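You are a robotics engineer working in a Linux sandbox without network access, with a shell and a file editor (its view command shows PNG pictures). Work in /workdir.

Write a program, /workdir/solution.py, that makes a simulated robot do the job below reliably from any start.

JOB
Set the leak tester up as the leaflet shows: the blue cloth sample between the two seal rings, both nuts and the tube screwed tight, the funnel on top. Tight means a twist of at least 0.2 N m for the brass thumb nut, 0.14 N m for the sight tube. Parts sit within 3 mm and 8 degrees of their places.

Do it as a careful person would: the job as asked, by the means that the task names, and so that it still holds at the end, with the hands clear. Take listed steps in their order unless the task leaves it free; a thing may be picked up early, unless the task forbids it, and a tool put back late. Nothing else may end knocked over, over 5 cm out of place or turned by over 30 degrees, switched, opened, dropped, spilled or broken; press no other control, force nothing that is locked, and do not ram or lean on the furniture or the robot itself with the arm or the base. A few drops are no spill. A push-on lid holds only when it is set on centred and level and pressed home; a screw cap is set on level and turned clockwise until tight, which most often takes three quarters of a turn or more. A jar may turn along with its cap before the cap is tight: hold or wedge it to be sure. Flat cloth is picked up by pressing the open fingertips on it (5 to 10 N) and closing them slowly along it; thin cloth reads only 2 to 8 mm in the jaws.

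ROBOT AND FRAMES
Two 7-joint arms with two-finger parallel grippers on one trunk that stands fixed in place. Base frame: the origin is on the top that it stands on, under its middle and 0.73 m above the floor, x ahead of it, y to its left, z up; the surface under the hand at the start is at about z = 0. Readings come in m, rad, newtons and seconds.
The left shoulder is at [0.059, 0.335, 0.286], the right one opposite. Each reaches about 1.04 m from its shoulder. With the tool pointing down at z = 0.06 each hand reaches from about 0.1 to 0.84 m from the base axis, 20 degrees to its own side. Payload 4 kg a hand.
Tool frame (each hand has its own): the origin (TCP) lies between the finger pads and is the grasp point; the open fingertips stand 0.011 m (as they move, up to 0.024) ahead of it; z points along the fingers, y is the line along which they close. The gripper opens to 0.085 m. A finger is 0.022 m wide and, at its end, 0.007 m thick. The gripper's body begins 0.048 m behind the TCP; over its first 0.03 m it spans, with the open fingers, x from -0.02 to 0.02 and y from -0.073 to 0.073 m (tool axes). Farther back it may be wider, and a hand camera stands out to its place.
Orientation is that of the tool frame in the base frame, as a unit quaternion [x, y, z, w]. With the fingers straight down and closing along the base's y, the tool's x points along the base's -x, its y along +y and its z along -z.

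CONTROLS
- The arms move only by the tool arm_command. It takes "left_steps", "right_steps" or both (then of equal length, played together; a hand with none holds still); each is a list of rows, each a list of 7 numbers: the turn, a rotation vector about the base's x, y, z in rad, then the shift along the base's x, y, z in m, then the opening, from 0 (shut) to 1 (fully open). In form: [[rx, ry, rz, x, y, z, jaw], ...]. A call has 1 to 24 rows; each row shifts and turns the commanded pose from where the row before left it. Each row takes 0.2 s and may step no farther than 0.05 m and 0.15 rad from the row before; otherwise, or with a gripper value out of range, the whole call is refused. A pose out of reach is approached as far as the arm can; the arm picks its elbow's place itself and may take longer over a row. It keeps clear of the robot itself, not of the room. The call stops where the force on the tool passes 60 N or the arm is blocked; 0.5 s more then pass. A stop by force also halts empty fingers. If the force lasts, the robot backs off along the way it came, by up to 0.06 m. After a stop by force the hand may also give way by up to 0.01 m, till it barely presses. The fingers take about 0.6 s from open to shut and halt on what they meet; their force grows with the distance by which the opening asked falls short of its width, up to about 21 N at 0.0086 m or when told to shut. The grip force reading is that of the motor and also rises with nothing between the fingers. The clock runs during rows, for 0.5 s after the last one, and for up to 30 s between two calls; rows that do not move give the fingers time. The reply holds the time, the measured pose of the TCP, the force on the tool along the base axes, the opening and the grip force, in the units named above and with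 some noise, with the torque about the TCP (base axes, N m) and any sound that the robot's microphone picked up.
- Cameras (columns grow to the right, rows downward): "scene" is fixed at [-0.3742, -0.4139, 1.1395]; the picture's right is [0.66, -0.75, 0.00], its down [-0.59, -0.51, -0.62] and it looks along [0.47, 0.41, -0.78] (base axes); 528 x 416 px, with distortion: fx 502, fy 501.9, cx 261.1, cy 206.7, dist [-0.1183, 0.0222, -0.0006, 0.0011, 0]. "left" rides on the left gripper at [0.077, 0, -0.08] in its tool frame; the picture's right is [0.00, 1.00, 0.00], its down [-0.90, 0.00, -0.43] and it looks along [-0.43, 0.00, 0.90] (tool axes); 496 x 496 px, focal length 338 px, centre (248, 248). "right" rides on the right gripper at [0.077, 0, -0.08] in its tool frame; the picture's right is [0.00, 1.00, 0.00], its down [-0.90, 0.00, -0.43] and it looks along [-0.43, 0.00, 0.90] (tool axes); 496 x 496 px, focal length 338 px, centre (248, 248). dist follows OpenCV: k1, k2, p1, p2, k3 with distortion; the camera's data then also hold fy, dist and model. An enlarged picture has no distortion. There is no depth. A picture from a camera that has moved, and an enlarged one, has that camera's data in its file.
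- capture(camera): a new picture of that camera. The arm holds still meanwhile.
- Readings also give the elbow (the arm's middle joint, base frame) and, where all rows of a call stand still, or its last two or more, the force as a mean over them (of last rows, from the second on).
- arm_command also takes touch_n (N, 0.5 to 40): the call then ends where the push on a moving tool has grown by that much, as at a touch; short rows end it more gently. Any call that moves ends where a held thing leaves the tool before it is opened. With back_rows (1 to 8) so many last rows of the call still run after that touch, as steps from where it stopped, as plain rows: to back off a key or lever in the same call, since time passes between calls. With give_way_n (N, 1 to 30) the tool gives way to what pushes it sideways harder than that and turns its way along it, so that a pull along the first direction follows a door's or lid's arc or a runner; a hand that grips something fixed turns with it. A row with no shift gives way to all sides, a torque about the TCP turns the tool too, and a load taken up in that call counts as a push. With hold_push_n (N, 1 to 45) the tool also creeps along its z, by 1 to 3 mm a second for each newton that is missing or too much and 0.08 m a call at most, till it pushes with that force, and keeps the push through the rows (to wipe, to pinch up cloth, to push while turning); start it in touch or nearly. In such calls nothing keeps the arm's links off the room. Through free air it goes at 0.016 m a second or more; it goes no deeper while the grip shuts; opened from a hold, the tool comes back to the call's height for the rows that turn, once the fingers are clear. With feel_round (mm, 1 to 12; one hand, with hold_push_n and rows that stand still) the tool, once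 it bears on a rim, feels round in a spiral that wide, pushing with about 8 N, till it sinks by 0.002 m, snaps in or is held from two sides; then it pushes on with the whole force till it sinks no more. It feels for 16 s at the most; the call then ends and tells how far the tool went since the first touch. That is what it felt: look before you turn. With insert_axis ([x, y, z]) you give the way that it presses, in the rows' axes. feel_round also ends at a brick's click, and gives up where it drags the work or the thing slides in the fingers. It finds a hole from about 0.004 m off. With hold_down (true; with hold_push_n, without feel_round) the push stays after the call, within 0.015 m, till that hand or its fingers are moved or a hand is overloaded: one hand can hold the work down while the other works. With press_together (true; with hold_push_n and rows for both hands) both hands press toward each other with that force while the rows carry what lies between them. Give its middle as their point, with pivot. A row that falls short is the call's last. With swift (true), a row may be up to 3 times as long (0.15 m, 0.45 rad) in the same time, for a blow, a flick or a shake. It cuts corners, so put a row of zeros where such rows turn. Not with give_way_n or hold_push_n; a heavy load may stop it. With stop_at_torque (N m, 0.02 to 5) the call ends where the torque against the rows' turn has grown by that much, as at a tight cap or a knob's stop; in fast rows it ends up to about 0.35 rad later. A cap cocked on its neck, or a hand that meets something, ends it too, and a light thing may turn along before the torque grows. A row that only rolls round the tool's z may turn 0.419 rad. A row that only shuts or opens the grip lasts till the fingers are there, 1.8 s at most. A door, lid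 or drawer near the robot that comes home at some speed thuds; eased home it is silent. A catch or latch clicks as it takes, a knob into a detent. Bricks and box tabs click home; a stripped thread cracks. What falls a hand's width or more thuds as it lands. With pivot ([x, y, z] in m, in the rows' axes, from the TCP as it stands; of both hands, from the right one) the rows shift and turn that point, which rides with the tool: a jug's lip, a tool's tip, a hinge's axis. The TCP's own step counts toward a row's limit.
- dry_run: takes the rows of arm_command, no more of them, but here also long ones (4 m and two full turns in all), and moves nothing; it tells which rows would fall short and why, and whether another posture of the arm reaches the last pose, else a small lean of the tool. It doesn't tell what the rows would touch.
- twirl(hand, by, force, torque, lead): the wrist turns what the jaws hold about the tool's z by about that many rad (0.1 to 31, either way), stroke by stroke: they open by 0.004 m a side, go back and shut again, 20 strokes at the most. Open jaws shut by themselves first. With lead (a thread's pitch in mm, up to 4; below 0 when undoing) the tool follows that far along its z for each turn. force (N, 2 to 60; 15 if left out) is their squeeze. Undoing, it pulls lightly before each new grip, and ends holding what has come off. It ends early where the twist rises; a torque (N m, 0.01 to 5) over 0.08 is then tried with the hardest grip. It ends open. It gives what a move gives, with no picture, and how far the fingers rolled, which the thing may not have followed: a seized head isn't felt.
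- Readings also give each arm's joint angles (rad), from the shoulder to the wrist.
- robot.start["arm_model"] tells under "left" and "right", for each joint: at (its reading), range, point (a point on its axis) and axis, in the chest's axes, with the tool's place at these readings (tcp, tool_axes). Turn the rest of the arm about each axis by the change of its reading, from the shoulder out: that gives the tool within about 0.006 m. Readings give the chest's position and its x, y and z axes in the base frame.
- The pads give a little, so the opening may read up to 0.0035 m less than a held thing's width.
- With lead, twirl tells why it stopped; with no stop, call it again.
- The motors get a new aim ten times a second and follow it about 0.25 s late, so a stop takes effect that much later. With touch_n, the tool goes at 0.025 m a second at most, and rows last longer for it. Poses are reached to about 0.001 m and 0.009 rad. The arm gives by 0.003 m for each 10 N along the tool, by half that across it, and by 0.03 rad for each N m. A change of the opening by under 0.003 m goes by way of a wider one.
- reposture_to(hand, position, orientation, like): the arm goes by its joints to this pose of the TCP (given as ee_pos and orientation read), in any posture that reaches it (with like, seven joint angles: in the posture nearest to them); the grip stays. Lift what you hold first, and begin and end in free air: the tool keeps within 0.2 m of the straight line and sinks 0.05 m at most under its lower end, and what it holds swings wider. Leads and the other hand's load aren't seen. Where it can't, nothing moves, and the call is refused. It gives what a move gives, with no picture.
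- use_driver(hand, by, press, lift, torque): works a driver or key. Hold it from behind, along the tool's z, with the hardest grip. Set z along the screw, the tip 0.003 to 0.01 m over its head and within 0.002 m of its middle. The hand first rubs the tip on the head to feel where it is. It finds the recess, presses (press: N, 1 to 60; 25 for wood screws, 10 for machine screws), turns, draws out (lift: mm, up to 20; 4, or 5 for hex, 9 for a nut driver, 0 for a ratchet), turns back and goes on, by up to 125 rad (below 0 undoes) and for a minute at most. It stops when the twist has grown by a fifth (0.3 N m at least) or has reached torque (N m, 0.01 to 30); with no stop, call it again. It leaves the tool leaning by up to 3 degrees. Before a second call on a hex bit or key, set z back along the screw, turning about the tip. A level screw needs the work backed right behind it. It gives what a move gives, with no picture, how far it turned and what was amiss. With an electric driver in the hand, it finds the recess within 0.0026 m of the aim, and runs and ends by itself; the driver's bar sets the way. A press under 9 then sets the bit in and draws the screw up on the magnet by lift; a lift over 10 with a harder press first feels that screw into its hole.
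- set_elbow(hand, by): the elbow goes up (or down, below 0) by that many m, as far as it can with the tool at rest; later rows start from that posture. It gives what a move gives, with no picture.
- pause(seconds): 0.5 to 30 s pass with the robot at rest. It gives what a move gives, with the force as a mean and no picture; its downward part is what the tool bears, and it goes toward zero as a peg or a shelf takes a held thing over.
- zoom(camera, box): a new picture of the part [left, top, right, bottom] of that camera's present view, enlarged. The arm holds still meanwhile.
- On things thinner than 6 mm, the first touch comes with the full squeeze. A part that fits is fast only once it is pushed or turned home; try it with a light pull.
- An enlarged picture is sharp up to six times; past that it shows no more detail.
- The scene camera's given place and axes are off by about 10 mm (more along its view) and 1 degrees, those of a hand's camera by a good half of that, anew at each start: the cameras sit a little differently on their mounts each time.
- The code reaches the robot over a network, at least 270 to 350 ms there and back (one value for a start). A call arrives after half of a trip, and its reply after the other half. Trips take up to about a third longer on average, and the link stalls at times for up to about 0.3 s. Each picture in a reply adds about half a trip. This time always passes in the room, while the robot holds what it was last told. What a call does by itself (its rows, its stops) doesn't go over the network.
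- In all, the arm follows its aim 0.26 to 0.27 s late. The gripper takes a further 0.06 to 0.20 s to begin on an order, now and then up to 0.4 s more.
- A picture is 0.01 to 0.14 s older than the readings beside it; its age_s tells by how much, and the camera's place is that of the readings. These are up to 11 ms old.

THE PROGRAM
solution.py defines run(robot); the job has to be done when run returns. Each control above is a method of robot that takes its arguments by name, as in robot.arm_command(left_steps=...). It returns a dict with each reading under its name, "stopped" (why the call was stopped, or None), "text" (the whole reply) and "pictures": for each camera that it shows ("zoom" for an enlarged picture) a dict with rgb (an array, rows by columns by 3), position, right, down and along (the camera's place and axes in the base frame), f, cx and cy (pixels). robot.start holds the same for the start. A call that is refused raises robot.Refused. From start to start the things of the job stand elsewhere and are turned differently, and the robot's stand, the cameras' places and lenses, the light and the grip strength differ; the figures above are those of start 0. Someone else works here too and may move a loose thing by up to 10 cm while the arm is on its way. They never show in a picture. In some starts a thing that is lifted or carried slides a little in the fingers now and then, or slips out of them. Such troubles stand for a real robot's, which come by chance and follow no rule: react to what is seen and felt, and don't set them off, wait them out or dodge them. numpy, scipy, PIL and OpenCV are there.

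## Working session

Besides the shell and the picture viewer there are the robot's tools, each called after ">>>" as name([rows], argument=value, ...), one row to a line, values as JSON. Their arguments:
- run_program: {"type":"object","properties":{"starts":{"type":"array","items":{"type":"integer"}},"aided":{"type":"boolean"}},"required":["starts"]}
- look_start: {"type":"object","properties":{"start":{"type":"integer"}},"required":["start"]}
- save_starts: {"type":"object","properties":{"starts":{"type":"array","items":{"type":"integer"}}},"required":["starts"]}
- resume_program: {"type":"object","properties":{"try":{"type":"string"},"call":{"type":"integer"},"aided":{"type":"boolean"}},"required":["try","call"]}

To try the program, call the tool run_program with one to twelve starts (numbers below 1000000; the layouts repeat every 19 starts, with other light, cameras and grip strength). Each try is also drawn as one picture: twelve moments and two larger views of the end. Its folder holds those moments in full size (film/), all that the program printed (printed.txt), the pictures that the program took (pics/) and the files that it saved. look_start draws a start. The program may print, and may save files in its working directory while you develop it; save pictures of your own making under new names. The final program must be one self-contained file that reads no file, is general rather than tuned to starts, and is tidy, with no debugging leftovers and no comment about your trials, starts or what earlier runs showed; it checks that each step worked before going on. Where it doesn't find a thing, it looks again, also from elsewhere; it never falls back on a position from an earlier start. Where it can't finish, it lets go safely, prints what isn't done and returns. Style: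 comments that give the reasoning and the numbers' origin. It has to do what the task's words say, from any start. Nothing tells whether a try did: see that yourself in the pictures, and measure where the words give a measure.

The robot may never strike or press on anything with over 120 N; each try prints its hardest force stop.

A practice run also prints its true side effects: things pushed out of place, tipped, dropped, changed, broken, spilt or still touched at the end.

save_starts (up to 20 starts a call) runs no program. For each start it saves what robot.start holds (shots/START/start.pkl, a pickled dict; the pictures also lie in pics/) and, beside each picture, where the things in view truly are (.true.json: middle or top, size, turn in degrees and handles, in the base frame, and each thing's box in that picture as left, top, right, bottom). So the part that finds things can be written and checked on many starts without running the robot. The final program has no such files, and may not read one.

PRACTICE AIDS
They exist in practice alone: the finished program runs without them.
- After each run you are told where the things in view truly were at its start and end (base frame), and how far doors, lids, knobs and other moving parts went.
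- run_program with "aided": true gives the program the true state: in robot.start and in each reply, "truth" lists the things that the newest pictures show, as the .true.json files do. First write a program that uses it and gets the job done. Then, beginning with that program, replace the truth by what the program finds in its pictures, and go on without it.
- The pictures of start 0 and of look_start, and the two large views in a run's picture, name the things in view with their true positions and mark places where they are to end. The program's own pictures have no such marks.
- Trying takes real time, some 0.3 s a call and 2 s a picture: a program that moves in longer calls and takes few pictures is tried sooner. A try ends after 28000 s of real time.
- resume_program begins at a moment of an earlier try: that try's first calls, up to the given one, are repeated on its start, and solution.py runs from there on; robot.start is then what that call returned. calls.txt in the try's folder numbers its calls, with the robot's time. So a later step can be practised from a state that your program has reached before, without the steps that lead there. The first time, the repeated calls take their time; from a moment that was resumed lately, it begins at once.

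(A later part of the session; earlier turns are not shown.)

View /workdir/v/t6.png

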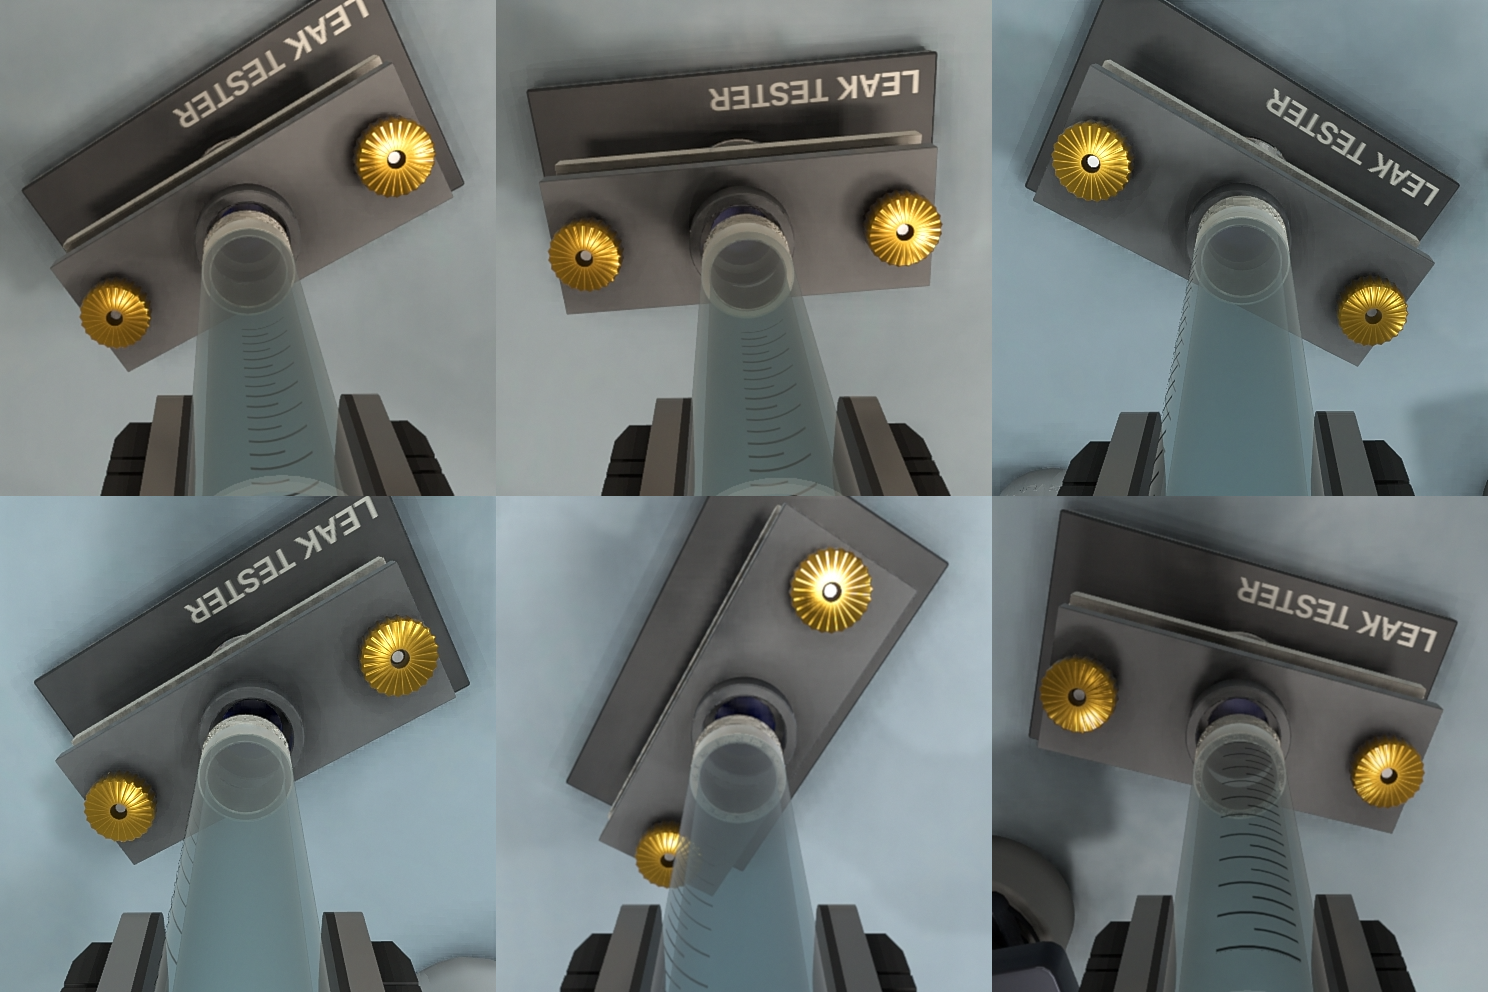

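```bash
cd /workdir && cat src/g_job.py
```

```text
# ---------------------------------------------------------------- the job

class Step(typing.NamedTuple):
    """A step of the leaflet; lengths in mm. The heights, above the table, add up from the parts' sizes;
    a thread's start and pitch are as the hand feels them."""
    name: str
    x: float            # along the base
    seat: float         # the part's underside when it is home
    entry: float        # the top of what guides it there
    guide: str
    start: float = 0    # for a screwed part: its underside where the thread takes
    pitch: float = 0
    twist: float = 0    # N m: 0.05 over what the job asks for, and less than the 0.3 that a 21 N grip holds


STEPS = [
    Step('drip cup', 0, 15, 21, 'base'),
    Step('spacer post', -STUD, 15, 98, 'base'),
    Step('spacer post', STUD, 15, 98, 'base'),
    Step('pinned plate', 0, 55, 98, 'base'),
    Step('seal ring', 0, 64, 77.5, 'pinned plate'),
    Step('sample hoop', 0, 69, 77.5, 'pinned plate'),
    Step('seal ring', 0, 74, 77.5, 'pinned plate'),
    Step('socket plate', 0, 79, 98, 'base'),
    Step('thumb nut', -STUD, 88, 98, 'base', 93.6, 1, 0.25),
    Step('thumb nut', STUD, 88, 98, 'base', 93.6, 1, 0.25),
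    Step('sight tube', 0, 88, 100, 'socket plate', 93.6, 2, 0.19),
    Step('funnel', 0, 212, 228, 'sight tube'),
]
COVERS = {STEPS[upper]: STEPS[lower] for upper, lower in ((3, 0), (5, 4), (6, 5), (7, 6))}
WANTED = collections.Counter(['leaflet', 'base', 'parts board', *(step.name for step in STEPS)])
# Where the hands look for things: arm, azimuth from its shoulder (outward positive), the wrist's radius, lean.
LOOKOUTS = [(1, -0.8, 0.26, 0.25), (1, -0.1, 0.26, 0.25), (0, -0.7, 0.26, 0.25), (0, 0.0, 0.26, 0.25),
            (0, 0.7, 0.26, 0.25), (0, 1.2, 0.27, 0.0), (0, 0.3, 0.42, 0.25), (0, -0.3, 0.42, 0.25),
            (0, -1.2, 0.27, 0.0), (1, -1.2, 0.27, 0.0), (1, -0.5, 0.42, 0.25), (1, 0.5, 0.27, 0.1)]


class Job:
    def __init__(self, robot):
        self.robot = robot
        self.arms = [Arm(robot, 'left'), Arm(robot, 'right')]
        self.bench = Bench([(0, 0), *(arm.shoulder for arm in self.arms)])
        self.arm = self.arms[0]     # the one at work
        self.part = None            # the thing it works on
        self.plan = None            # how
        self.in_hand = None         # that thing's pose in the tool's frame, while it is held
        self.fitted = {}            # step: its part on the tester
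        self.tight = set()          # the steps whose part has been screwed tight
        self.drawn = []             # the places on the base from which a part has been drawn out
        self.misses = 0             # how often in a row the fingers have gone down for the part in vain

    # -- getting about

    def held(self):
        return [self.part] if self.in_hand else []

    def clearance(self, poses):
        space, gap = Space(self.bench, *self.held()), max(self.arm.gap, self.arm.jaw * FULL_GAP)
        return (space.clearance(pose, gap, self.in_hand and (self.part.shape, self.in_hand)) for pose in poses)

    def travel(self, goal):
        """Takes the lowest route that is clear, so that a part that slips out has not far to fall."""
        arm, asked = self.arm, 0
        if arm.wound_up(0.9) and arm.pose.p[2] > 0.28 and not self.in_hand:
            if next(self.clearance([arm.pose.moved(Z * -0.05)])) > 0.05:     # the tool may sink that far meanwhile
                arm.unwind()
        ends = list(zip((arm.pose, goal), self.clearance((arm.pose, goal))))
        heights = min(arm.pose.p[2], goal.p[2]) + np.arange(12) * 0.03
        for height, pull_in in itertools.product(heights, (0, 0.08, -0.06)):
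            route = arm.route(arm.pose, goal, height, pull_in)
            # 18 mm covers the corners that the arm cuts; near its ends a route can't be clearer than they are.
            margins = [min(0.018, *(clear - 3 * MM + 0.1 * length((pose.p - end.p)[:2]) for end, clear in ends))
                       for pose in route]
            if asked < 6 and all(clear > margin for clear, margin in zip(self.clearance(route), margins)):
                asked += 1
                if arm.can_follow(route):
                    self.follow(route)
                    if length(arm.pose.p - goal.p) >= 0.01: dev('SHORT', ((arm.pose.p - goal.p) * 1e3).round(), arm.text[:150])  # DEV
                    return not arm.stopped and length(arm.pose.p - goal.p) < 0.01
        return False

    def uncharted(self, pose):
        """Whether the hand may meet a wall there: it is off the ground where the things stood, and farther
        from the shoulder than with the arm folded."""
        return any(length((corner - self.arm.shoulder)[:2]) > 0.385 and self.bench.inside(corner) < -0.12
                   for corner in pose(HAND_BODY.corners))

    def follow(self, route):
        """Follows a route; where it leads into the uncharted, slowly and by touch."""
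        arm, wary = self.arm, self.uncharted(route[-1])
        safe = list(itertools.takewhile(lambda pose: not (wary and self.uncharted(pose)), route))
        arm.follow(safe or route[:1])
        if wary and not arm.stopped:
            dev('WARY', len(route) - len(safe))  # DEV
            arm.follow([arm.pose, *route[len(safe):]], touch_n=10)
            if arm.stopped and self.uncharted(arm.pose):
                print(f'The {arm.side} hand has touched something at {arm.pose.p.round(2)}.')
                middle = self.bench.one('base') or self.bench.one('column')
                into = unit((arm.pose.p - middle.pose.p) * (1, 1, 0))
                self.bench.felt.append((max(arm.pose(HAND_BODY.corners), key=into.dot), into))
                arm.straight(arm.pose.moved(into * -0.03))

    def travel_near(self, poses, margin=0.02):
        """Goes to the first of these poses that is possible."""
        return any(self.arm.strain(pose) < math.inf and next(self.clearance([pose])) > margin and self.travel(pose)
                   for pose in poses)

    def draw_back(self):
        """Beside the other arm the hand has no room to turn. Draws it toward its own shoulder if that is clear."""
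        arm, other = self.arm, self.arms[self.arm is self.arms[0]]
        poses = [arm.pose.moved(unit((arm.shoulder - arm.pose.p) * (1, 1, 0)) * 0.01 * i) for i in range(7)]
        now, *then = self.clearance(poses)
        if length((arm.pose.p - other.shoulder)[:2]) > 0.25 or min(then) < min(now - 2 * MM, 0.01):
            return False
        dev('BACK', round(now * 1e3), round(min(then) * 1e3))  # DEV
        arm.straight(poses[-1], touch_n=5)
        return not arm.stopped

    def go(self, goal):
        if not (self.travel(goal) or self.draw_back() and self.travel(goal)):
            self.arm.failures.append(goal)
            raise Trouble(f'the {self.arm.side} hand finds no way to {goal.p.round(2)}')

    def above(self, pose, least=RISE):
        """The nearest pose over this one at which the hand and its load are well clear of everything."""
        poses = [pose.moved(way_out(pose) * (least + more)) for more in np.arange(0, 0.1, 0.015)]
        clear = (p for p, room in zip(poses, self.clearance(poses)) if room > 0.01 and self.arm.strain(p) < math.inf)
        return next(clear, poses[0])

    def rise(self, least=RISE):
        self.arm.straight(self.above(self.arm.pose, least), step=0.012)

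    def sticks(self, force):
        """Lifts the part a little; returns whether it resists that with that force."""
        self.arm.straight(self.arm.pose.moved(way_out(self.arm.pose) * 0.012), touch_n=force)
        return bool(self.arm.stopped)

    def park(self, arm):
        """Moves the arm to its own side, as far round as the wall allows."""
        if not arm.parked:
            self.arm = arm
            azimuths = np.arange(1.0, -0.5, -0.2) * arm.outward
            self.travel_near([arm.posed(azimuth, 0.28, 0.3, arm.outward) for azimuth in azimuths], 0.03)
            arm.parked = True

    def use(self, arm):
        self.park(self.arms[arm is self.arms[0]])
        self.arm, arm.parked = arm, False

    # -- looking for things

    def look_at(self, point, distance, twist, aside=0.0, half_width=None):
        """A picture of the point from high up (the tube may stand anywhere), near that twist if the arm can."""
        options = []
        for more, lean in itertools.product(np.arange(-3, 4) * 0.4, (0.0, 0.25, -0.25, 0.5)):
            tool = Pose(R=tool_axes(bearing(point - self.arm.shoulder) - twist - more, lean))
            tool = tool.moved(point - (tool * CAMERA)((aside, -0.1 * distance, distance)))
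            options.append((abs(more) + abs(lean) + self.arm.strain(tool), tool))
        if self.travel_near([tool for _, tool in sorted(options, key=lambda option: option[0]) if tool.p[2] > 0.19]):
            return [self.arm.look(point if half_width else None, half_width)]
        return []

    def look_round(self, lookouts, offset=0.0):
        views = []
        for index, azimuth, radius, lean in lookouts:
            self.use(self.arms[index])
            azimuth = (azimuth - offset) * self.arm.outward
            pointing = heading(azimuth) * math.sin(lean) - Z * math.cos(lean)
            if self.travel_near([self.arm.posed(azimuth, radius, 0.31, 0.0, pointing)]):
                views.append(self.arm.look())
        return views

    def chart(self, views):
        return Chart(views, [(t.shape, t.pose) for t in self.bench.things if t.name in ('leaflet', 'column')])

    def recognise(self, views, names=tuple(LOOKS)):
        """Looks in the pictures for what is missing of these; returns whether all is there now."""
        chart = self.chart(views)
        for name in names:
            if len(self.bench.all(name)) < WANTED[name]:
                find(self.bench, chart, name, WANTED[name] - len(self.bench.all(name)))
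                dev('find', name, [(t.middle.round(3), round(t.pose.axis[2], 2), round(t.dev[0], 2)) for t in self.bench.all(name) if not t.fitted])  # DEV
        return all(len(self.bench.all(name)) == WANTED[name] for name in names)

    def survey(self):
        """Finds the leaflet first, since it tells where the wall is, then the base, then all the rest."""
        TAG[0] = 'start'  # DEV
        views = [arm.view(self.robot.start['pictures'][arm.side]) for arm in self.arms]
        TAG[0] = 'survey'  # DEV
        for self.arm in self.arms:
            if not self.recognise(views, ['leaflet']):
                for azimuth in (bearing(self.arm.wrist(self.arm.pose)), -0.7 * self.arm.outward):
                    if self.travel_near([self.arm.posed(azimuth, 0.27, 0.33)]):
                        views.append(self.arm.look())
        views += self.look_round(LOOKOUTS[:5])
        if not self.recognise(views, ['leaflet', 'base']):
            views += self.look_round(LOOKOUTS, 0.3)
            self.recognise(views, ['leaflet', 'base'])
        if not self.bench.one('base'):
            raise Trouble('the base is nowhere to be seen')
        TAG[0] = 'calib'  # DEV
        for arm in self.arms:
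            self.calibrate(arm, [view for view in views if view.mount is arm.mount])
        for leaflet in self.bench.all('leaflet'):
            likeness(self.bench, leaflet, views)
        TAG[0] = 'survey2'  # DEV
        self.recognise(views + self.look_round(LOOKOUTS[:4:-1]))
        self.bench.stake_out()

    def calibrate(self, arm, views):
        """The cameras sit some 5 mm off their given places. The base, seen from all round, tells how."""
        self.use(arm)
        for more in (0.0, 0.4):
            for twist, distance, aside in ((-1.6, 0.3, 0.06), (-0.5, 0.36, -0.09), (0.5, 0.3, 0.08), (1.6, 0.3, -0.05)):
                views += self.look_at(self.bench.one('base').pose(Z * 0.03), distance, twist + more, aside, 0.125)
            fit = calibrate(self.bench, views)
            dev('calib', arm.side, len(views), (arm.mount * 1e3).round(1), round(fit, 2))  # DEV
            if fit > 0.7:
                return
            arm.mount[:] = 0
        raise Trouble(f'the {arm.side} camera does not show the base as it should')

    def close_views(self, point):
        return [view for twist in (-0.9, 0.9) for view in self.look_at(point * (1, 1, 0) + Z * 0.02, 0.36, twist)]

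    def review(self, views):
        """Follows up the loose things that these pictures should show and don't: they have been moved."""
        for thing in self.bench.others(*self.bench.tester(), *self.held()):
            known = thing.pose
            if thing.name in LOOKS and showing(self.bench, thing, views) and likeness(self.bench, thing, views) < 0.6:
                dev('doubt', thing.name)  # DEV
                self.bench.things.remove(thing)
                if not self.recognise(views, [thing.name]):
                    self.bench.things.append(thing)     # till it is seen elsewhere, keep clear of its place
            thing.pose = known

    def by_ease(self, point):
        """The arms, the handier one first: an arm moves most freely about 0.38 from its shoulder."""
        return sorted(self.arms, key=lambda arm: abs(length((point - arm.shoulder)[:2]) - 0.38) + 0.1 * arm.parked)

    def examine(self, suspect):
        """Looks at a suspect from three sides; returns (likeness, thing) for what is there."""
        views, enlarged = [], []
        for arm in self.by_ease(suspect.middle):
            for twist in (-1.2, 0.0, 1.2) if len(views) < 2 else ():
                self.use(arm)
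                for view in self.look_at(suspect.middle, 0.3, twist):
                    views.append(view)
                    enlarged.append(arm.look(suspect.middle, suspect.shape.size / 2 + 0.03))
        return identify(self.bench, suspect, views, enlarged) if views else (0.0, suspect)

    def seek(self, step):
        """Looks for the step's part: where it was last, then all round, then all round from other places.

        The fewer places are left, the less likeness is enough.
        """
        TAG[0] = 'seek'  # DEV
        views = self.close_views(self.part.middle) if self.part else []
        set_down, self.part, found = self.part and self.part.fitted, None, []
        for offset, enough in ((None, 0.7), (0.0, 0.65), (0.3, 0.55))[not views:]:
            if offset is not None:
                views += self.look_round(LOOKOUTS, offset)
                self.review(views)
            if set_down and self.in_place(step, views):
                return
            likeliest = suspects(self.bench, self.chart(views), step.name, self.first_rest(step))
            for suspect in likeliest[:2 if offset is None else 4]:
                if all(match < 0.85 and length((suspect.middle - thing.middle)[:2]) > 0.01 for match, thing in found):
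                    found.append(self.examine(suspect))
                    dev('examined', suspect.middle.round(3), found[-1][1].middle.round(3), found[-1][1].pose.axis.round(2), round(found[-1][0], 2))  # DEV
            if found and ranked(found)[0][0] > enough:
< truncated lines 275-492 >
...):      # the nearest side first, then always the other
            if not self.travel_near(self.beside(hover())[skip:], 0.015):
                return False
            view, self.part.pose = self.arm.look(self.seat(step).p, 0.11), self.carried()
            seen = self.check_tester([view])
            if not (seen or skip):
                self.find_tester()
            elif not covered or self.sits(covered, view):
                return seen
        self.part = self.uncover(planner, step)
        raise Trouble(f'the {covered.name} has left its place')

    def uncover(self, planner, step):
        """Stands the part down again, so that the one it is to cover can be fitted anew; returns that one."""
        self.stand_down(planner, resting(step.name, 0))
        return self.fitted.pop(COVERS[step])

    def fit(self, planner, step):
        """Puts the part in the hand onto the tester."""
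        arm, thing, end = self.arm, self.part, planner.seatings[self.arm][1]
        spin = self.seat(step).inverse() * end
        high, low = max(step.entry, 98) + 20, step.start or step.seat       # high: clear of the studs too

        def tool_for(z):
            return standing(self.seat(step) * spin, z * MM) * self.in_hand.inverse()

        seen = False
        if width(step.name) > 0.05:     # a plate or the funnel hides its seat from right above
            seen = self.look_under(planner, step, lambda: tool_for(high))
        elif step in COVERS and arm.failures:
            self.look_under(planner, step, lambda: tool_for(high))
        self.go(tool_for(high))
        view = arm.look(self.carried()(thing.shape.middle) if seen else self.seat(step).p + Z * 0.02, 0.09)
        if not self.check_hold(view) or length((self.in_hand.p - grip_on(step.name).inverse().p)[:2]) > 0.012:
            raise Trouble(f'the {step.name} sits badly in the fingers')
        if not (seen or self.check_tester([view])):
            self.find_tester()
            self.go(tool_for(high))
        arm.settle(tool_for(high), 1.5 * MM, 5 * MM)
        arm.straight(tool_for(step.entry + 5), step=0.012)
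        arm.settle(tool_for(step.entry + 5), 0.35 * MM, 1.5 * MM)       # the holes leave 0.4 to 1 mm of play
        short = self.press_down(low * MM)
        # A thread's first turn catches on the rim, and a twist lets it drop in. Else (0) the hand feels round.
        for twist in (-0.15, 0, 0.15) if step.twist else (0,):
            if short > 2 * MM:
                if twist:
                    arm.play([[0, 0, twist, 0, 0, 0, 0]] * 5 + arm.still(2), hold_push_n=4, insert_axis=[0, 0, -1])
                else:
                    arm.play(arm.still(2), hold_push_n=8, feel_round=3)
                short = self.press_down(low * MM)
        if abs(short) > 2 * MM:     # the height in the fingers is known to 1.5 mm
            arm.failures.append(arm.pose)
            if 'plate' in step.name and 0 < short < 4.5 * MM:   # a ring that rides on a pin stands 3.5 mm proud
                self.rise()
                self.uncover(planner, step).fitted = False
                self.part = None
            raise Trouble(f'the {step.name} stops {short / MM:.0f} mm above its place')
        if step.twist:
            self.screw_on(step)
        else:
            self.let_go(NARROW)
            thing.pose, thing.fitted = self.seat(step) * spin, True
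            self.rise(max(RISE, (high - step.seat) * MM))
            self.check_seat(step)

    def sits(self, thing, view):
        """Whether the picture shows a part on the tester as near its place as the job demands."""
        free = freedoms([X * 2 * MM, Y * 2 * MM], [X * 0.003, Y * 0.003, Z * 0.02])
        pose, fit = refine([view], [(thing.shape, Pose())], thing.pose, free, self.bench.bodies(thing), COARSE + FINE)
        dev('seated', ((pose.p - thing.pose.p) * 1e3)[:2].round(1), round(fit, 2))  # DEV
        if fit < 0.72 * LOOKS[thing.name].match or not near(pose, thing.pose):     # others' edges give about half
            return False
        thing.pose = pose
        return True

    def check_seat(self, step):
        """Looks at the part, now that the hand is off it."""
        if not self.sits(self.part, self.look_at_part(self.part.pose)):
            raise Trouble(f'the {step.name} does not sit as it should')
        self.fitted[step] = self.part

    # -- threads

    def screw_on(self, step):
        """The part in the fingers stands where its thread takes; from now on it is part of the tester."""
        self.part.pose, self.part.fitted = self.first_rest(step), True
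        self.fitted[step], self.in_hand = self.part, None
        self.twirl(step)

    def twirl(self, step):
        """Screws the part between the fingers down and lifts the hand off it.

        The socket plate rocks on the rings, so a nut stops as it meets the plate till the other nut is on.
        """
        arm, thing = self.arm, self.part
        alone = step.name == 'thumb nut' and sum(nut.fitted for nut in self.bench.all(step.name)) < 2
        lowest = step.seat - (0.2 if alone else 5)      # the rings give, and the fingers lose a little each stroke
        height, total = thing.pose.p[2] / MM, 0.0
        while (angle := (height - lowest) / step.pitch * 2 * math.pi) > 0.5 and step not in self.tight:
            # Stroke by stroke the fingers creep up the part, so they are set back after every two turns.
            crept = (arm.pose * grip_on(step.name).inverse()).p[2] - thing.pose.p[2]
            if total and crept > MM:
                arm.straight(arm.pose.moved(Z * -crept), touch_n=5)
            reply = self.robot.twirl(hand=arm.side, by=min(angle, 13), force=60, torque=step.twist, lead=step.pitch)
            arm.read(reply)
            arm.jaw = min(1.0, arm.gap / FULL_GAP + 0.01)
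            total += reply['fingers rolled']
            height -= max(reply['fingers rolled'], 0.3) / (2 * math.pi) * step.pitch
            thing.pose = standing(thing.pose, max(height, step.seat) * MM)      # it may not have followed the fingers
            dev('twirl %.1f/%.1f' % ((arm.pose * grip_on(step.name).inverse()).p[2] * 1e3, height), (arm.stopped or '')[:70], round(reply['fingers rolled'], 1), reply['strokes'])  # DEV
            slips_at = re.search(r'at about ([\d.]+) N m', arm.stopped or '')
            if 'rose to the torque' in (arm.stopped or '') or slips_at and float(slips_at[1]) > step.twist - 0.03:
                self.tight.add(step)
            elif arm.stopped:
                raise Trouble(f'turning the {step.name}: {arm.stopped}')
        if step in self.tight and height > step.seat + 2.5:
            self.undo(step)
            raise Trouble(f'the {step.name} binds before it is down')
        if total > 1.5:     # more than the pads' give: it has turned, which changes the load on the other nut
            self.tight -= {other for other in STEPS if other.name == step.name and other != step}
        if not (alone or step in self.tight):
            raise Trouble(f'the {step.name} turns without getting tight')
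        arm.open_to(width(step.name) + WIDE)
        self.rise()
        self.check_seat(step)

    def undo(self, step):
        """Takes a part that has gone on crooked off its thread again."""
        arm, thing = self.arm, self.part
        self.tight.discard(step)
        for _ in range(3):      # a call makes under three turns, and the thread has six
            arm.read(self.robot.twirl(hand=arm.side, by=-17, torque=2 * step.twist, lead=-step.pitch))
            arm.open_to(0)
            if not self.sticks(8):
                thing.fitted, self.in_hand = False, grip_on(step.name).inverse()
                del self.fitted[step]
                return
            arm.open_to(width(step.name) + NARROW)

    def tighten(self, step, afresh):
        """Takes hold of a part on its thread anew and screws it on."""
        if step not in self.fitted:     # it has had to come off again
            return self.attempt(step, afresh)
        self.part = self.fitted[step]
        if afresh:
            self.find_tester()
        planner = Planner(self.bench, self.arms, self.part, self.part.pose)
        if not planner.takers:
            raise Trouble(f'no hand gets at the {step.name}')
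        self.use(min(planner.takers, key=lambda arm: planner.takers[arm] + 0.3 * arm.parked))
        dev('\n%d' % self.robot.clock, 'tighten', self.arm.side)  # DEV
        TAG[0] = 'tighten'  # DEV
        self.part.pose = planner.seatings[self.arm][1]
        self.reach(grip_on(step.name), WIDE)
        self.twirl(step)

    # -- a step

    def attempt(self, step, afresh):
        """One handling of the step's part: takes it unless it is in the hand, then fits it or stands it down."""
        step = next(other for other in STEPS if other not in self.fitted)   # an earlier one may have come undone
        regrip = afresh and self.in_hand
        if not self.in_hand:
            if all(t.fitted for t in self.bench.all(step.name)) or self.part not in [None, *self.bench.things]:
                self.seek(step)
                if step in self.fitted:
                    return
            plans = [(*Planner(self.bench, self.arms, t, self.seat(step)).best(), t)
                     for t in self.bench.all(step.name) if not t.fitted]
            # Of two alike, one that has fallen onto the tester is in the way of the other.
            _, self.plan, self.part = min(plans, key=lambda plan: (not self.bench.on_tester(plan[2]), plan[0]))
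            if not self.plan or max(self.misses, self.plan.arm.failed_at(self.plan.pose * self.plan.grip)) > 2:
                if self.drag(Planner(self.bench, self.arms, self.part, self.seat(step))) or not self.plan:
                    raise Trouble(f'no hand can take the {step.name} where it lies')
            self.part.pose = self.plan.pose
            dev('\n%d' % self.robot.clock, step.name, self.plan.arm.side, 'relay' if self.plan.rest else '', 'cost %.1f lean %.1f' % (_, turn_of(self.plan.grip.R @ DOWN)[1]), 'narrow' * (self.plan.play < WIDE))  # DEV
            self.use(self.plan.arm)
            TAG[0] = 'pick ' + step.name  # DEV
            if not self.pick():
                if not (step.twist and near(self.part.pose, self.first_rest(step))):
                    self.in_hand = None
                    raise Trouble(f'the {step.name} is stuck')
                self.press_down(step.start * MM)    # it has fallen onto its thread, and that has caught it
                return self.screw_on(step)
        TAG[0] = 'place ' + step.name  # DEV
        self.part.pose = self.carried()
        planner = Planner(self.bench, self.arms, self.part, self.seat(step))
        if self.plan.rest or regrip or self.arm not in planner.takers:
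            self.stand_down(planner, self.plan.rest or resting(step.name, 0))
        else:
            self.fit(planner, step)

    def recover(self):
        """Gets the hand clear. A part that is neither in it nor on its thread may be anywhere now."""
        arm = self.arm
        if self.in_hand and arm.gap < EMPTY:
            self.part.pose, self.in_hand = self.carried(), None
        if not self.in_hand:
            arm.open_to(arm.gap + NARROW)
            if self.part in self.bench.things and self.part not in self.fitted.values():
                self.bench.things.remove(self.part)
        try:
            wound_up = arm.wound_up(1.5) and not self.in_hand      # it is unwound high up
            self.rise(max(0.03, (0.3 if wound_up else 0.17) - arm.pose.p[2]))
        except Trouble:
            self.recover()

    def persist(self, step, action, finished):
        """Repeats the action till the step is finished. After every second failure it is told to start afresh."""
        failures, afresh = 0, False
        for _ in range(30):     # a part that falls badly takes three handlings, and each may fail several times
            try:
                if finished():
                    return
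                action(step, afresh)
                afresh = False
            except (Trouble, self.robot.Refused) as trouble:
                print(f'{step.name}: {trouble}')
                NOTES.append(f'{self.robot.clock:.0f} {trouble}'.replace('the ', ''))  # DEV
                failures += 1
                afresh = failures % 2 == 0
                self.recover()
        if not finished():
            raise Lost(f'the {step.name} has failed {failures} times')

    def run_down(self, step):
        """Whether the step's part is screwed down as far as its seat."""
        return step in self.tight or step in self.fitted and self.fitted[step].pose.p[2] < (step.seat + 0.5) * MM

    def assemble(self):
        self.survey()
        for step in STEPS:
            self.part, self.misses = None, 0
            for arm in self.arms:
                arm.failures.clear()
            self.persist(step, self.attempt, lambda: step in self.fitted)
            if step.twist:
                self.persist(step, self.tighten, lambda: self.run_down(step))
            # The nuts share the plate's load, so they are tightened by turns; three rounds leave nothing to gain.
            screwed = [other for other in STEPS if other.twist and other.name == step.name]
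            if step in screwed[-1:]:
                for other in screwed * 3:
                    self.persist(other, self.tighten, lambda: other in self.tight)
                self.tight.update(screwed)
        TAG[0] = 'end'  # DEV
        if not self.check_tester(self.close_views(self.bench.one('base').pose.p)):
            raise Lost('the finished tester does not look as it should')

    def clear_away(self):
        """Puts down what the hand still holds and takes both hands away from the tester."""
        if self.in_hand:
            try:
                planner = Planner(self.bench, self.arms, self.part, self.part.pose)
                self.stand_down(planner, self.plan.rest or resting(self.part.name, 0))
            except Trouble:
                self.arm.straight(self.arm.pose.moved(Z * -self.arm.pose.p[2]), touch_n=3)
                self.let_go(WIDE)
                self.rise()
        for arm in self.arms:
            self.park(arm)

    def run(self):
        for stage in (self.assemble, self.clear_away):
            try:
                stage()
            except (Lost, Trouble, self.robot.Refused) as error:
                print(f'Stopped: {error}')
        left = [f'fit the {step.name}' for step in STEPS if step not in self.fitted]
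        left += [f'tighten the {step.name}' for step in STEPS if step.twist and step not in self.tight]
        print('Not done: ' + ', '.join(left) if left else 'The leak tester is set up.')


class Lost(Exception):
    """The job can't go on."""


def near(pose, place):
    """Within what the job allows: 3 mm and 8 degrees."""
    return length(pose.p - place.p) < 3 * MM and pose.axis @ place.axis > math.cos(math.radians(8))
```

```bash
cd /workdir && cat src/d_find.py; cat final.sh mk.sh; cat dev/ed.py
```

```text
# ---------------------------------------------------------------- finding things

MAY_OVERLAP = 0.12      # the share by which things that touch seem to overlap when measured 1 or 2 mm off


class Thing:
    def __init__(self, name, pose):
        self.name, self.shape, self.pose = name, SHAPES[name], pose
        self.fitted = False     # whether it is on the tester by now

    @property
    def middle(self):
        return self.pose(self.shape.middle)

    def overlap(self, others):
        """The largest share by which it and one of the others fill the same space."""
        return max(a.shape.holds(a.pose.local(b.pose(b.shape.filling))).mean()
                   for other in others for a, b in ((self, other), (other, self)))


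class Bench:
    """What is known to stand on the table."""

    def __init__(self, columns):
        self.things = [Thing('column', level(*p[:2])) for p in columns]
        self.ground = None
        self.felt = []      # the walls that a hand has touched

    def all(self, name):
        return [t for t in self.things if t.name == name]

    def one(self, name):
        return next(iter(self.all(name)), None)

    def others(self, *without):
        return [t for t in self.things if t not in without]

    def bodies(self, *without):
        return [(t.shape, t.pose) for t in self.others(*without)]

    def tester(self):
        return [t for t in self.things if t.fitted or t.name == 'base']

    def on_tester(self, thing):
        base = self.one('base')
        return (abs(base.pose.local(thing.middle)[:2]) < base.shape.high[:2]).all()

    def walls(self):
        """Each as a point and the direction into it. One stands behind the leaflet."""
        fronts = [Pose(leaflet.pose.p, leaflet.pose.R @ SHEET.T) for leaflet in self.all('leaflet')]
        return [(front(Y * (LEAFLET_DEPTH - 0.01)), front.R[:, 1]) for front in fronts] + self.felt

    def stake_out(self):
        """Where the things stand at first, and between them, there is surely table and no wall."""
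        points = np.vstack([pose(shape.skin) for shape, pose in self.bodies()])
        self.ground = cv2.convexHull(points[:, :2].astype(np.float32))

    def inside(self, point):
        """How far the point lies within that ground; below 0 outside. Before there is one, the leaflet's
        wall is all there is to go by."""
        if self.ground is None:
            return 0.0 if self.one('leaflet') else -math.inf
        return cv2.pointPolygonTest(self.ground, point[:2], True)

    def floors(self, thing, anywhere=False):
        """The heights at which a thing can rest where it is, or anywhere."""
        if thing.fitted:
            return [thing.pose.p[2]]
        heights = {0.0}
        for other in self.things if thing.name in GRIPS else ():
            beyond = abs(other.pose.local(thing.middle)[:2]) - other.shape.high[:2]
            if other is not thing and (anywhere or beyond.max() < 0.01):
                heights |= {round(other.pose.p[2] + z * MM, 3) for z in TOPS.get(other.name, ())}
        return sorted(heights)


class Chart:
    """The edges in some pictures, laid on level planes and averaged: on each plane only what lies at its
    height coincides. What the bodies hide is left out."""
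    CELL = 3 * MM
    CORNER = np.array([-0.12, -0.6, 0.0])
    CELLS = 320, 480    # along x and y: all that the hands can reach
    BORDER = 80         # cells; more than half the largest thing

    def __init__(self, views, bodies):
        self.views, self.masks = views, [view.uncovered(bodies) for view in views]
        self.layers = {}

    def layer(self, index):
        """How well each cell at that height matches an edge (percent), for eight directions of the edge."""
        fine = self.CELL / 2
        total = np.zeros((2 * self.CELLS[1], 2 * self.CELLS[0], 3), np.float32)
        for view, mask in zip(self.views, self.masks):
            corners = view.ground(view.size * np.array([(0, 0), (0, 1), (1, 0), (1, 1)]), index * self.CELL)
            corners = np.clip((corners - self.CORNER)[:, :2] / fine, 0, total.shape[1::-1]).astype(int)
            (i, j), (w, h) = corners.min(0), np.ptp(corners, axis=0)
            if min(w, h) < 2:
                continue
            camera, (cx, cy) = view.camera(), view.centre
            plane = np.c_[X * fine, Y * fine, self.CORNER + np.array([i - 0.5, j - 0.5, 2 * index]) * fine - camera.p]
            warp = np.array([[view.f, 0, cx], [0, view.f, cy], [0, 0, 1]]) @ camera.R.T @ plane
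            image, seen = (cv2.warpPerspective(source, warp, (w, h), flags=cv2.INTER_LINEAR | cv2.WARP_INVERSE_MAP,
                                               borderMode=cv2.BORDER_REPLICATE) for source in (view.image, mask))
            a, b = cv2.split(edge_field(image, view.grain))
            total[j:j + h, i:i + w] += cv2.merge([a * seen, b * seen, seen])
        a, b, count = cv2.split(total)
        a, b = (100 * part / (count + 0.3) for part in (a, b))
        matches = (-a * math.cos(k * math.pi / 4) - b * math.sin(k * math.pi / 4) for k in range(8))
        cells = (cv2.dilate(match, np.ones((2, 2)))[1::2, 1::2] for match in matches)   # each takes the best of four
        return [np.pad(match.astype(np.int16), self.BORDER) for match in cells]

    def peaks(self, name, rest, count):
        """The likeliest poses of a thing that rests so, each with its match."""
        shape, (w, h) = SHAPES[name], self.CELLS
        P, T = shape.edges(rest.local(Z * 0.4), max(min(shape.size / 20, 8 * MM), 2.5 * MM))
        P, T = rest(P), T @ rest.R.T
        P, T = (a[(abs(T[:, 2]) < 0.9) & (P[:, 2] < (0.08 if name == 'leaflet' else 0.16))] for a in (P, T))
        yaws = np.arange(0, 2 * math.pi, 0.014 / min(shape.size, 0.35))
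        if abs(rest.axis[2]) > 0.99:
            yaws = yaws[yaws < math.pi * (1 if name in SAME_BOTH_WAYS else 2)] if len(shape.boxes) else [0.0]
        best, best_yaw = np.zeros((2, h, w), np.int16)
        for n, yaw in enumerate(yaws):
            score = np.zeros_like(best)
            cells = np.round(P @ turn(Z * yaw).T / self.CELL + (self.BORDER, self.BORDER, 0)).astype(int)
            directions = np.round((np.arctan2(T[:, 1], T[:, 0]) + yaw) * 8 / math.pi).astype(int) % 8
            for (i, j, k), direction in zip(cells.tolist(), directions.tolist()):
                if k not in self.layers:
                    self.layers[k] = self.layer(k)
                score += self.layers[k][direction][j:j + h, i:i + w]
            best_yaw[score > best] = n
            best = np.maximum(best, score)
        found = []
        for _ in range(count):
            _, score, _, (i, j) = cv2.minMaxLoc(best)
            place = level(*self.CORNER + np.array([i, j, 0]) * self.CELL, yaws[best_yaw[j, i]])
            found.append((score / max(len(P), 20) / 100, Thing(name, place * rest)))
            cv2.circle(best, (i, j), int(min(shape.size / 3, 0.05) / self.CELL), 0, -1)
        return found


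def resting(name, tilt, floor=0.0):
    """The thing tipped by that angle, with its middle over the origin and its lowest point on the floor."""
    if name == 'leaflet':
        return Pose(R=SHEET)
    shape, R = SHAPES[name], turn(Y * tilt)
    sunk = (shape.skin @ R[2]).min() if tilt else 0.0
    return Pose(Z * (floor - sunk) - R @ shape.middle * (1, 1, 0), R)


def standing(pose, z):
    """The same pose, set upright at that height."""
    return Pose((*pose.p[:2], z), swing(pose.axis, Z) @ pose.R)


def is_round(thing):
    """Whether it looks the same when turned on the table."""
    return not len(thing.shape.boxes) and abs(thing.pose.axis[2]) > 0.9


def at_rest(bench, thing, pose):
    """The nearest pose in which the thing rests on something level."""
    tilt = min(np.radians(LOOKS[thing.name].tilts), key=lambda tilt: abs(math.cos(tilt) - pose.axis[2]))
    R = swing(pose.axis, heading(bearing(pose.axis)) * math.sin(tilt) + Z * math.cos(tilt)) @ pose.R
    x, y, _ = pose(thing.shape.middle) - R @ thing.shape.middle
    poses = [Pose((x, y, resting(thing.name, tilt, floor).p[2]), R) for floor in bench.floors(thing)]
    return min(poses, key=lambda p: abs(p.p[2] - pose.p[2]) + 0.4 * Thing(thing.name, p).overlap(bench.others(thing)))


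def locate(bench, thing, views, span):
    """Measures a thing that is within span of its known pose. Returns the pose and how well it matches."""
    body, others = [(thing.shape, Pose())], bench.bodies(thing)

    def fitted(start, free, *rounds):
        for reaches in rounds:
            start, _ = refine(views, body, start, free, others, reaches)
        if not len(thing.shape.boxes):      # nothing shows how a round thing is spun
            start = Pose(start.p, swing(thing.pose.axis, start.axis) @ thing.pose.R)
        return start, search(views, body, [start], 0, 1, others)[0]

    turns = [0.0] if is_round(thing) else np.arange(-3, 4) * span / 3 / thing.shape.size
    about = Pose(thing.middle)
    guesses = [about * level(0, 0, 0, a) * about.inverse() * thing.pose for a in turns]
    _, pose = search(views, body, guesses, span, span / 12, others)
    if thing.name not in GRIPS:
        return fitted(pose, SLIDE_AND_TURN, (5, 3, 2, 1.5))
    free = fitted(pose, freedoms([X * 0.01, Y * 0.01, Z * 0.004], [X * 0.1, Y * 0.1, Z * 0.1]), COARSE, FINE)
    flat = fitted(at_rest(bench, thing, free[0]), SLIDE_AND_TURN, COARSE, FINE)
    # It may lean on something, but must show that clearly.
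    return max(flat, (free[0], free[1] - 0.05), key=lambda way: way[1])


def showing(bench, thing, views):
    """The four pictures that show most of a thing, each with the points of it that it shows."""
    P, others = thing.pose(thing.shape.filling), bench.bodies(thing)
    shown = [(view, P[view.shows(P, others)]) for view in views]
    return sorted(((view, Q) for view, Q in shown if len(Q) > len(P) / 2),
                  key=lambda entry: entry[0].pixel(thing.middle) / len(entry[1]))[:4]


def coloured(thing, shown, shade=0.0):
    """Whether the pictures that show the thing have its colour there, or one that is darker by up to shade.

    Upside down, the funnel mirrors the light, which takes up to half of its colour away.
    """
    tints = [np.median(sample(view.tints, view.project(P)[None])[0], 0) for view, P in shown]
    pale = 0.5 * (thing.name == 'funnel' and thing.pose.axis[2] < 0)
    change = X * shade + (Y + Z) * pale * LOOKS[thing.name].tint
    usual, leeway = LOOKS[thing.name].tint - change / 2, TINT_RANGE + abs(change) / 2
    return sum((abs(tint - usual) < leeway).all() for tint in tints) >= max(len(shown) / 2, 1)


def likeness(bench, thing, views):
    """How well the pictures bear out a thing near its pose (1: as usual). Sets the pose to the one measured."""
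    shown, match = showing(bench, thing, views), 0.0
    if thing.name not in GRIPS:     # large things are plain in one picture, and are sought before the cameras agree
        fits = [(*locate(bench, thing, [view], 0.02), view, thing.pose.local(P)) for view, P in shown]
        for pose, score, view, P in fits:
            if score > match and coloured(thing, [(view, pose(P))]):
                thing.pose, match = pose, score
    elif coloured(thing, shown):
        thing.pose, match = locate(bench, thing, [view for view, _ in shown], 6 * MM)
        match *= 1 if len(shown) > 1 else 0.85
    return match / LOOKS[thing.name].match


def ranked(found):
    return sorted(found, key=lambda entry: -entry[0])


def choose(bench, found, least, count):
    """The best of the (match, thing) that are in the way neither of each other nor of what is known."""
    chosen = []
    for match, thing in ranked(found):
        if len(chosen) < count and match > least and thing.overlap(bench.things + chosen) < MAY_OVERLAP:
            chosen.append(thing)
    return chosen


def find(bench, chart, name, count):
    """Adds to the bench up to so many more things of that name, as far as the chart's pictures show them."""
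    found, floors = [], bench.floors(Thing(name, Pose()), anywhere=True)
    for tilt, floor in itertools.product(np.radians(LOOKS[name].tilts[:2]), floors):
        for match, thing in chart.peaks(name, resting(name, tilt, floor), 5):
            if match > 0.35 and floor in bench.floors(thing) and thing.overlap(bench.things) < MAY_OVERLAP:
                found.append((likeness(bench, thing, chart.views) * (0.9 if tilt else 1), thing))
                thing.dev = found[-1][0], match  # DEV
        if len(choose(bench, found, 0.9, count)) == count:      # beyond doubt: the rarer ways to rest needn't be tried
            break
    bench.dev = found  # DEV
    bench.things += choose(bench, found, 0.73, count)       # a look-alike shares only a part of the outline


def suspects(bench, chart, name, seat):
    """Where a part that has fallen may be: on its seat, on top of others or leaning on them. The likeliest first."""
    seated = Thing(name, seat)
    found = [(likeness(bench, seated, chart.views), seated)]
    overturned = [math.pi] * (name == 'funnel')     # the others have much the same outline either way up
    for tilt in (0.0, LOOKS[name].halfway, *overturned):
        rests = [resting(name, tilt, floor) for floor in np.arange(0, 0.1, 0.011)]      # up to the tester's top
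        peaks = [peak for rest in rests for peak in chart.peaks(name, rest, 5)]
        fitting = (thing for match, thing in ranked(peaks) if match > 0.3 and thing.overlap(bench.things) < 0.3
                   and coloured(thing, showing(bench, thing, chart.views)))
        found += [(likeness(bench, thing, chart.views), thing) for thing in apart(fitting, 6)]
    return apart((thing for match, thing in ranked(found) if match > 0.25), 5)


def apart(things, count):
    """The first few of them that are in different places."""
    chosen = []
    for thing in things:
        if all(length((thing.middle - other.middle)[:2]) > 0.015 for other in chosen):
            chosen.append(thing)
        if len(chosen) == count:
            break
    return chosen


def attitudes(thing):
    """Orientations so close together that a fit can begin at the nearest: for a plate those near its present one."""
    if 'plate' in thing.name:
        return [thing.pose.R @ turn((roll * 0.25, pitch * 0.15, 0)) for roll in range(-2, 3) for pitch in range(-2, 3)]
    step = min(0.35, 0.03 / thing.shape.size)
    return [turn(Z * yaw) @ turn(Y * tilt) for tilt in np.linspace(0, math.pi, 1 + round(math.pi / step))
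            for yaw in np.arange(0, 2 * math.pi, step / max(math.sin(tilt), 0.01))]


def identify(bench, suspect, views, enlarged):
    """Tries every way in which a thing may lie near a suspect's place; returns (likeness, thing)."""
    name, shape, middle = suspect.name, suspect.shape, suspect.middle
    body = [(shape, Pose())]
    others = [(s, pose) for s, pose in bench.bodies() if length(pose(s.middle) - middle) < s.size / 2 + 0.15]
    guesses = [Pose(middle + Z * rise - R @ shape.middle, R) for R in attitudes(suspect) for rise in (-0.008, 0, 0.008)]
    poses = [pose for _, pose in ranked(search(views, body, [guess], 0.012, 1.5 * MM, others) for guess in guesses)[:6]]
    over = Pose(Z * sum(GRIPS[name][1:3]) * MM, turn(X * math.pi))
    poses += [pose * over for pose in poses]
    # In falling it may have knocked a thin part aside, and be in that one's place now.
    firm = [t for t in bench.things if t.name == name or t.shape.high[2] > 5 * MM]
    found = []
    for pose in poses:
        thing = Thing(name, pose)
        if name not in EITHER_SIDE_UP or pose.axis[2] >= 0:
            thing.pose, match = locate(bench, thing, enlarged, 4 * MM)
            # Upside down a plate shows the same edges less some: what counts is how many are explained.
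            edges = sum(len(outline(view, body, thing.pose, others)[0]) for view in enlarged)
            shade = 0.5 * length(thing.pose.axis[:2])       # the light comes from above
            if thing.overlap(firm) < 0.2 and coloured(thing, showing(bench, thing, views), shade):
                found.append(((match - 0.2) * edges, match / LOOKS[name].match, thing))
    bench.dev = ranked(found)  # DEV
    return ranked(found)[0][1:] if found else (0.0, suspect)


def stranded(bench, name, views):
    """Seeks a part that lies, leans or stands on the base's margin; returns (likeness, thing).

    There the plates shade it and their edges outdo its own, so the tester is blanked out of the pictures.
    """
    base, body, tester = bench.one('base').pose, [(SHAPES[name], Pose())], [(t.shape, t.pose) for t in bench.tester()]
    views = [view.unexplained(tester, [(s, pose) for s, pose in tester if pose.p[2] > 0.05]) for view in views]
    rests = [level(0, 0, 0, yaw) * resting(name, tilt, TOPS['base'][0] * MM) for tilt in np.radians((0, 45, 60, 75, 90))
             for yaw in np.arange(0, 2 * math.pi, 0.2 / max(math.sin(tilt), 0.01))]
    squares = [*itertools.product((-75, -25, 25, 75), (-42, 42)), (-85, 0), (85, 0)]    # each 50 mm wide
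    tried = ranked(search(views, body, [base * level(x * MM, y * MM) * rest], 0.025, 1.5 * MM)
                   for x, y in squares for rest in rests)
    free = (thing for _, pose in tried if (thing := Thing(name, pose)).overlap(bench.things) < MAY_OVERLAP)
    found = [(0.0, None)]
    for thing in itertools.islice(free, 12):
        thing.pose, match = locate(bench, thing, views, 3 * MM)
        if thing.overlap(bench.things) < MAY_OVERLAP:
            found.append((match / LOOKS[name].match, thing))
    bench.dev = ranked(found)  # DEV
    return ranked(found)[0]


def calibrate(bench, views):
    """Finds how one hand's camera sits on its mount from its pictures of the base; returns how well they fit.

    First the base is sought in each picture alone, since the errors are larger than its edges are apart.
    """
    base = bench.one('base')
    body, others, centre = [(base.shape, Pose())], bench.bodies(base), base.pose(Z * 0.015)
    guesses = [base.pose * level(0, 0, 0, a) for a in (-0.03, 0, 0.03)]
    slopes, errors = [np.eye(8)], [np.zeros(8)]
    for view in views:
        match, seen = search([view], body, guesses, 0.02, 1.5 * MM, others)
        if match > 0.3:     # unknown: the base's x and y, and the mount; each picture tells to about 2 mm
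            pixels = np.array([view.project(centre + x[:2] @ SLIDE[:, :3], view.camera(x[2:] * MOUNT_ERROR))
                               for x in np.eye(9, 8)]) * view.pixel(centre) / (2 * MM)
            slopes.append((pixels[:8] - pixels[8]).T)
            errors.append(view.project(seen(Z * 0.015)) * view.pixel(centre) / (2 * MM) - pixels[8])
    x = np.linalg.lstsq(np.vstack(slopes), np.concatenate(errors), rcond=None)[0]
    views[0].mount += x[2:] * MOUNT_ERROR
    pose = base.pose.moved(x[:2] @ SLIDE[:, :3])
    for reaches in ((5, 3.5, 2.5, 2), FINE, FINE[1:]):
        pose, fit = refine(views, body, pose, SLIDE_AND_TURN, others, reaches, calibrate=True)
    base.pose = pose
    return fit
#!/bin/bash
cd /workdir; python3 build.py --final src/0_head.py src/a_geom.py src/b_parts.py src/c_vision.py src/d_find.py src/e_arm.py src/f_plan.py src/g_job.py src/h_main.py
#!/bin/bash
cd /workdir; python3 build.py src/a_geom.py src/b_parts.py src/c_vision.py src/d_find.py src/e_arm.py src/f_plan.py src/g_job.py dev/devlog.py ${@:-dev/main.py}
class Ed:
    def __init__(s,f): s.p='/workdir/src/'+f+'.py' if '/' not in f else f; s.s=open(s.p).read()
    def rep(s,a,b):
        assert s.s.count(a)==1,(s.s.count(a),a)
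        s.s=s.s.replace(a,b); s.save()
    def between(s,a,b,new):
        i=s.s.index(a);j=s.s.index(b,i) if b else len(s.s)
        s.s=s.s[:i]+new+s.s[j:]; s.save()
    def save(s): open(s.p,'w').write(s.s)
```

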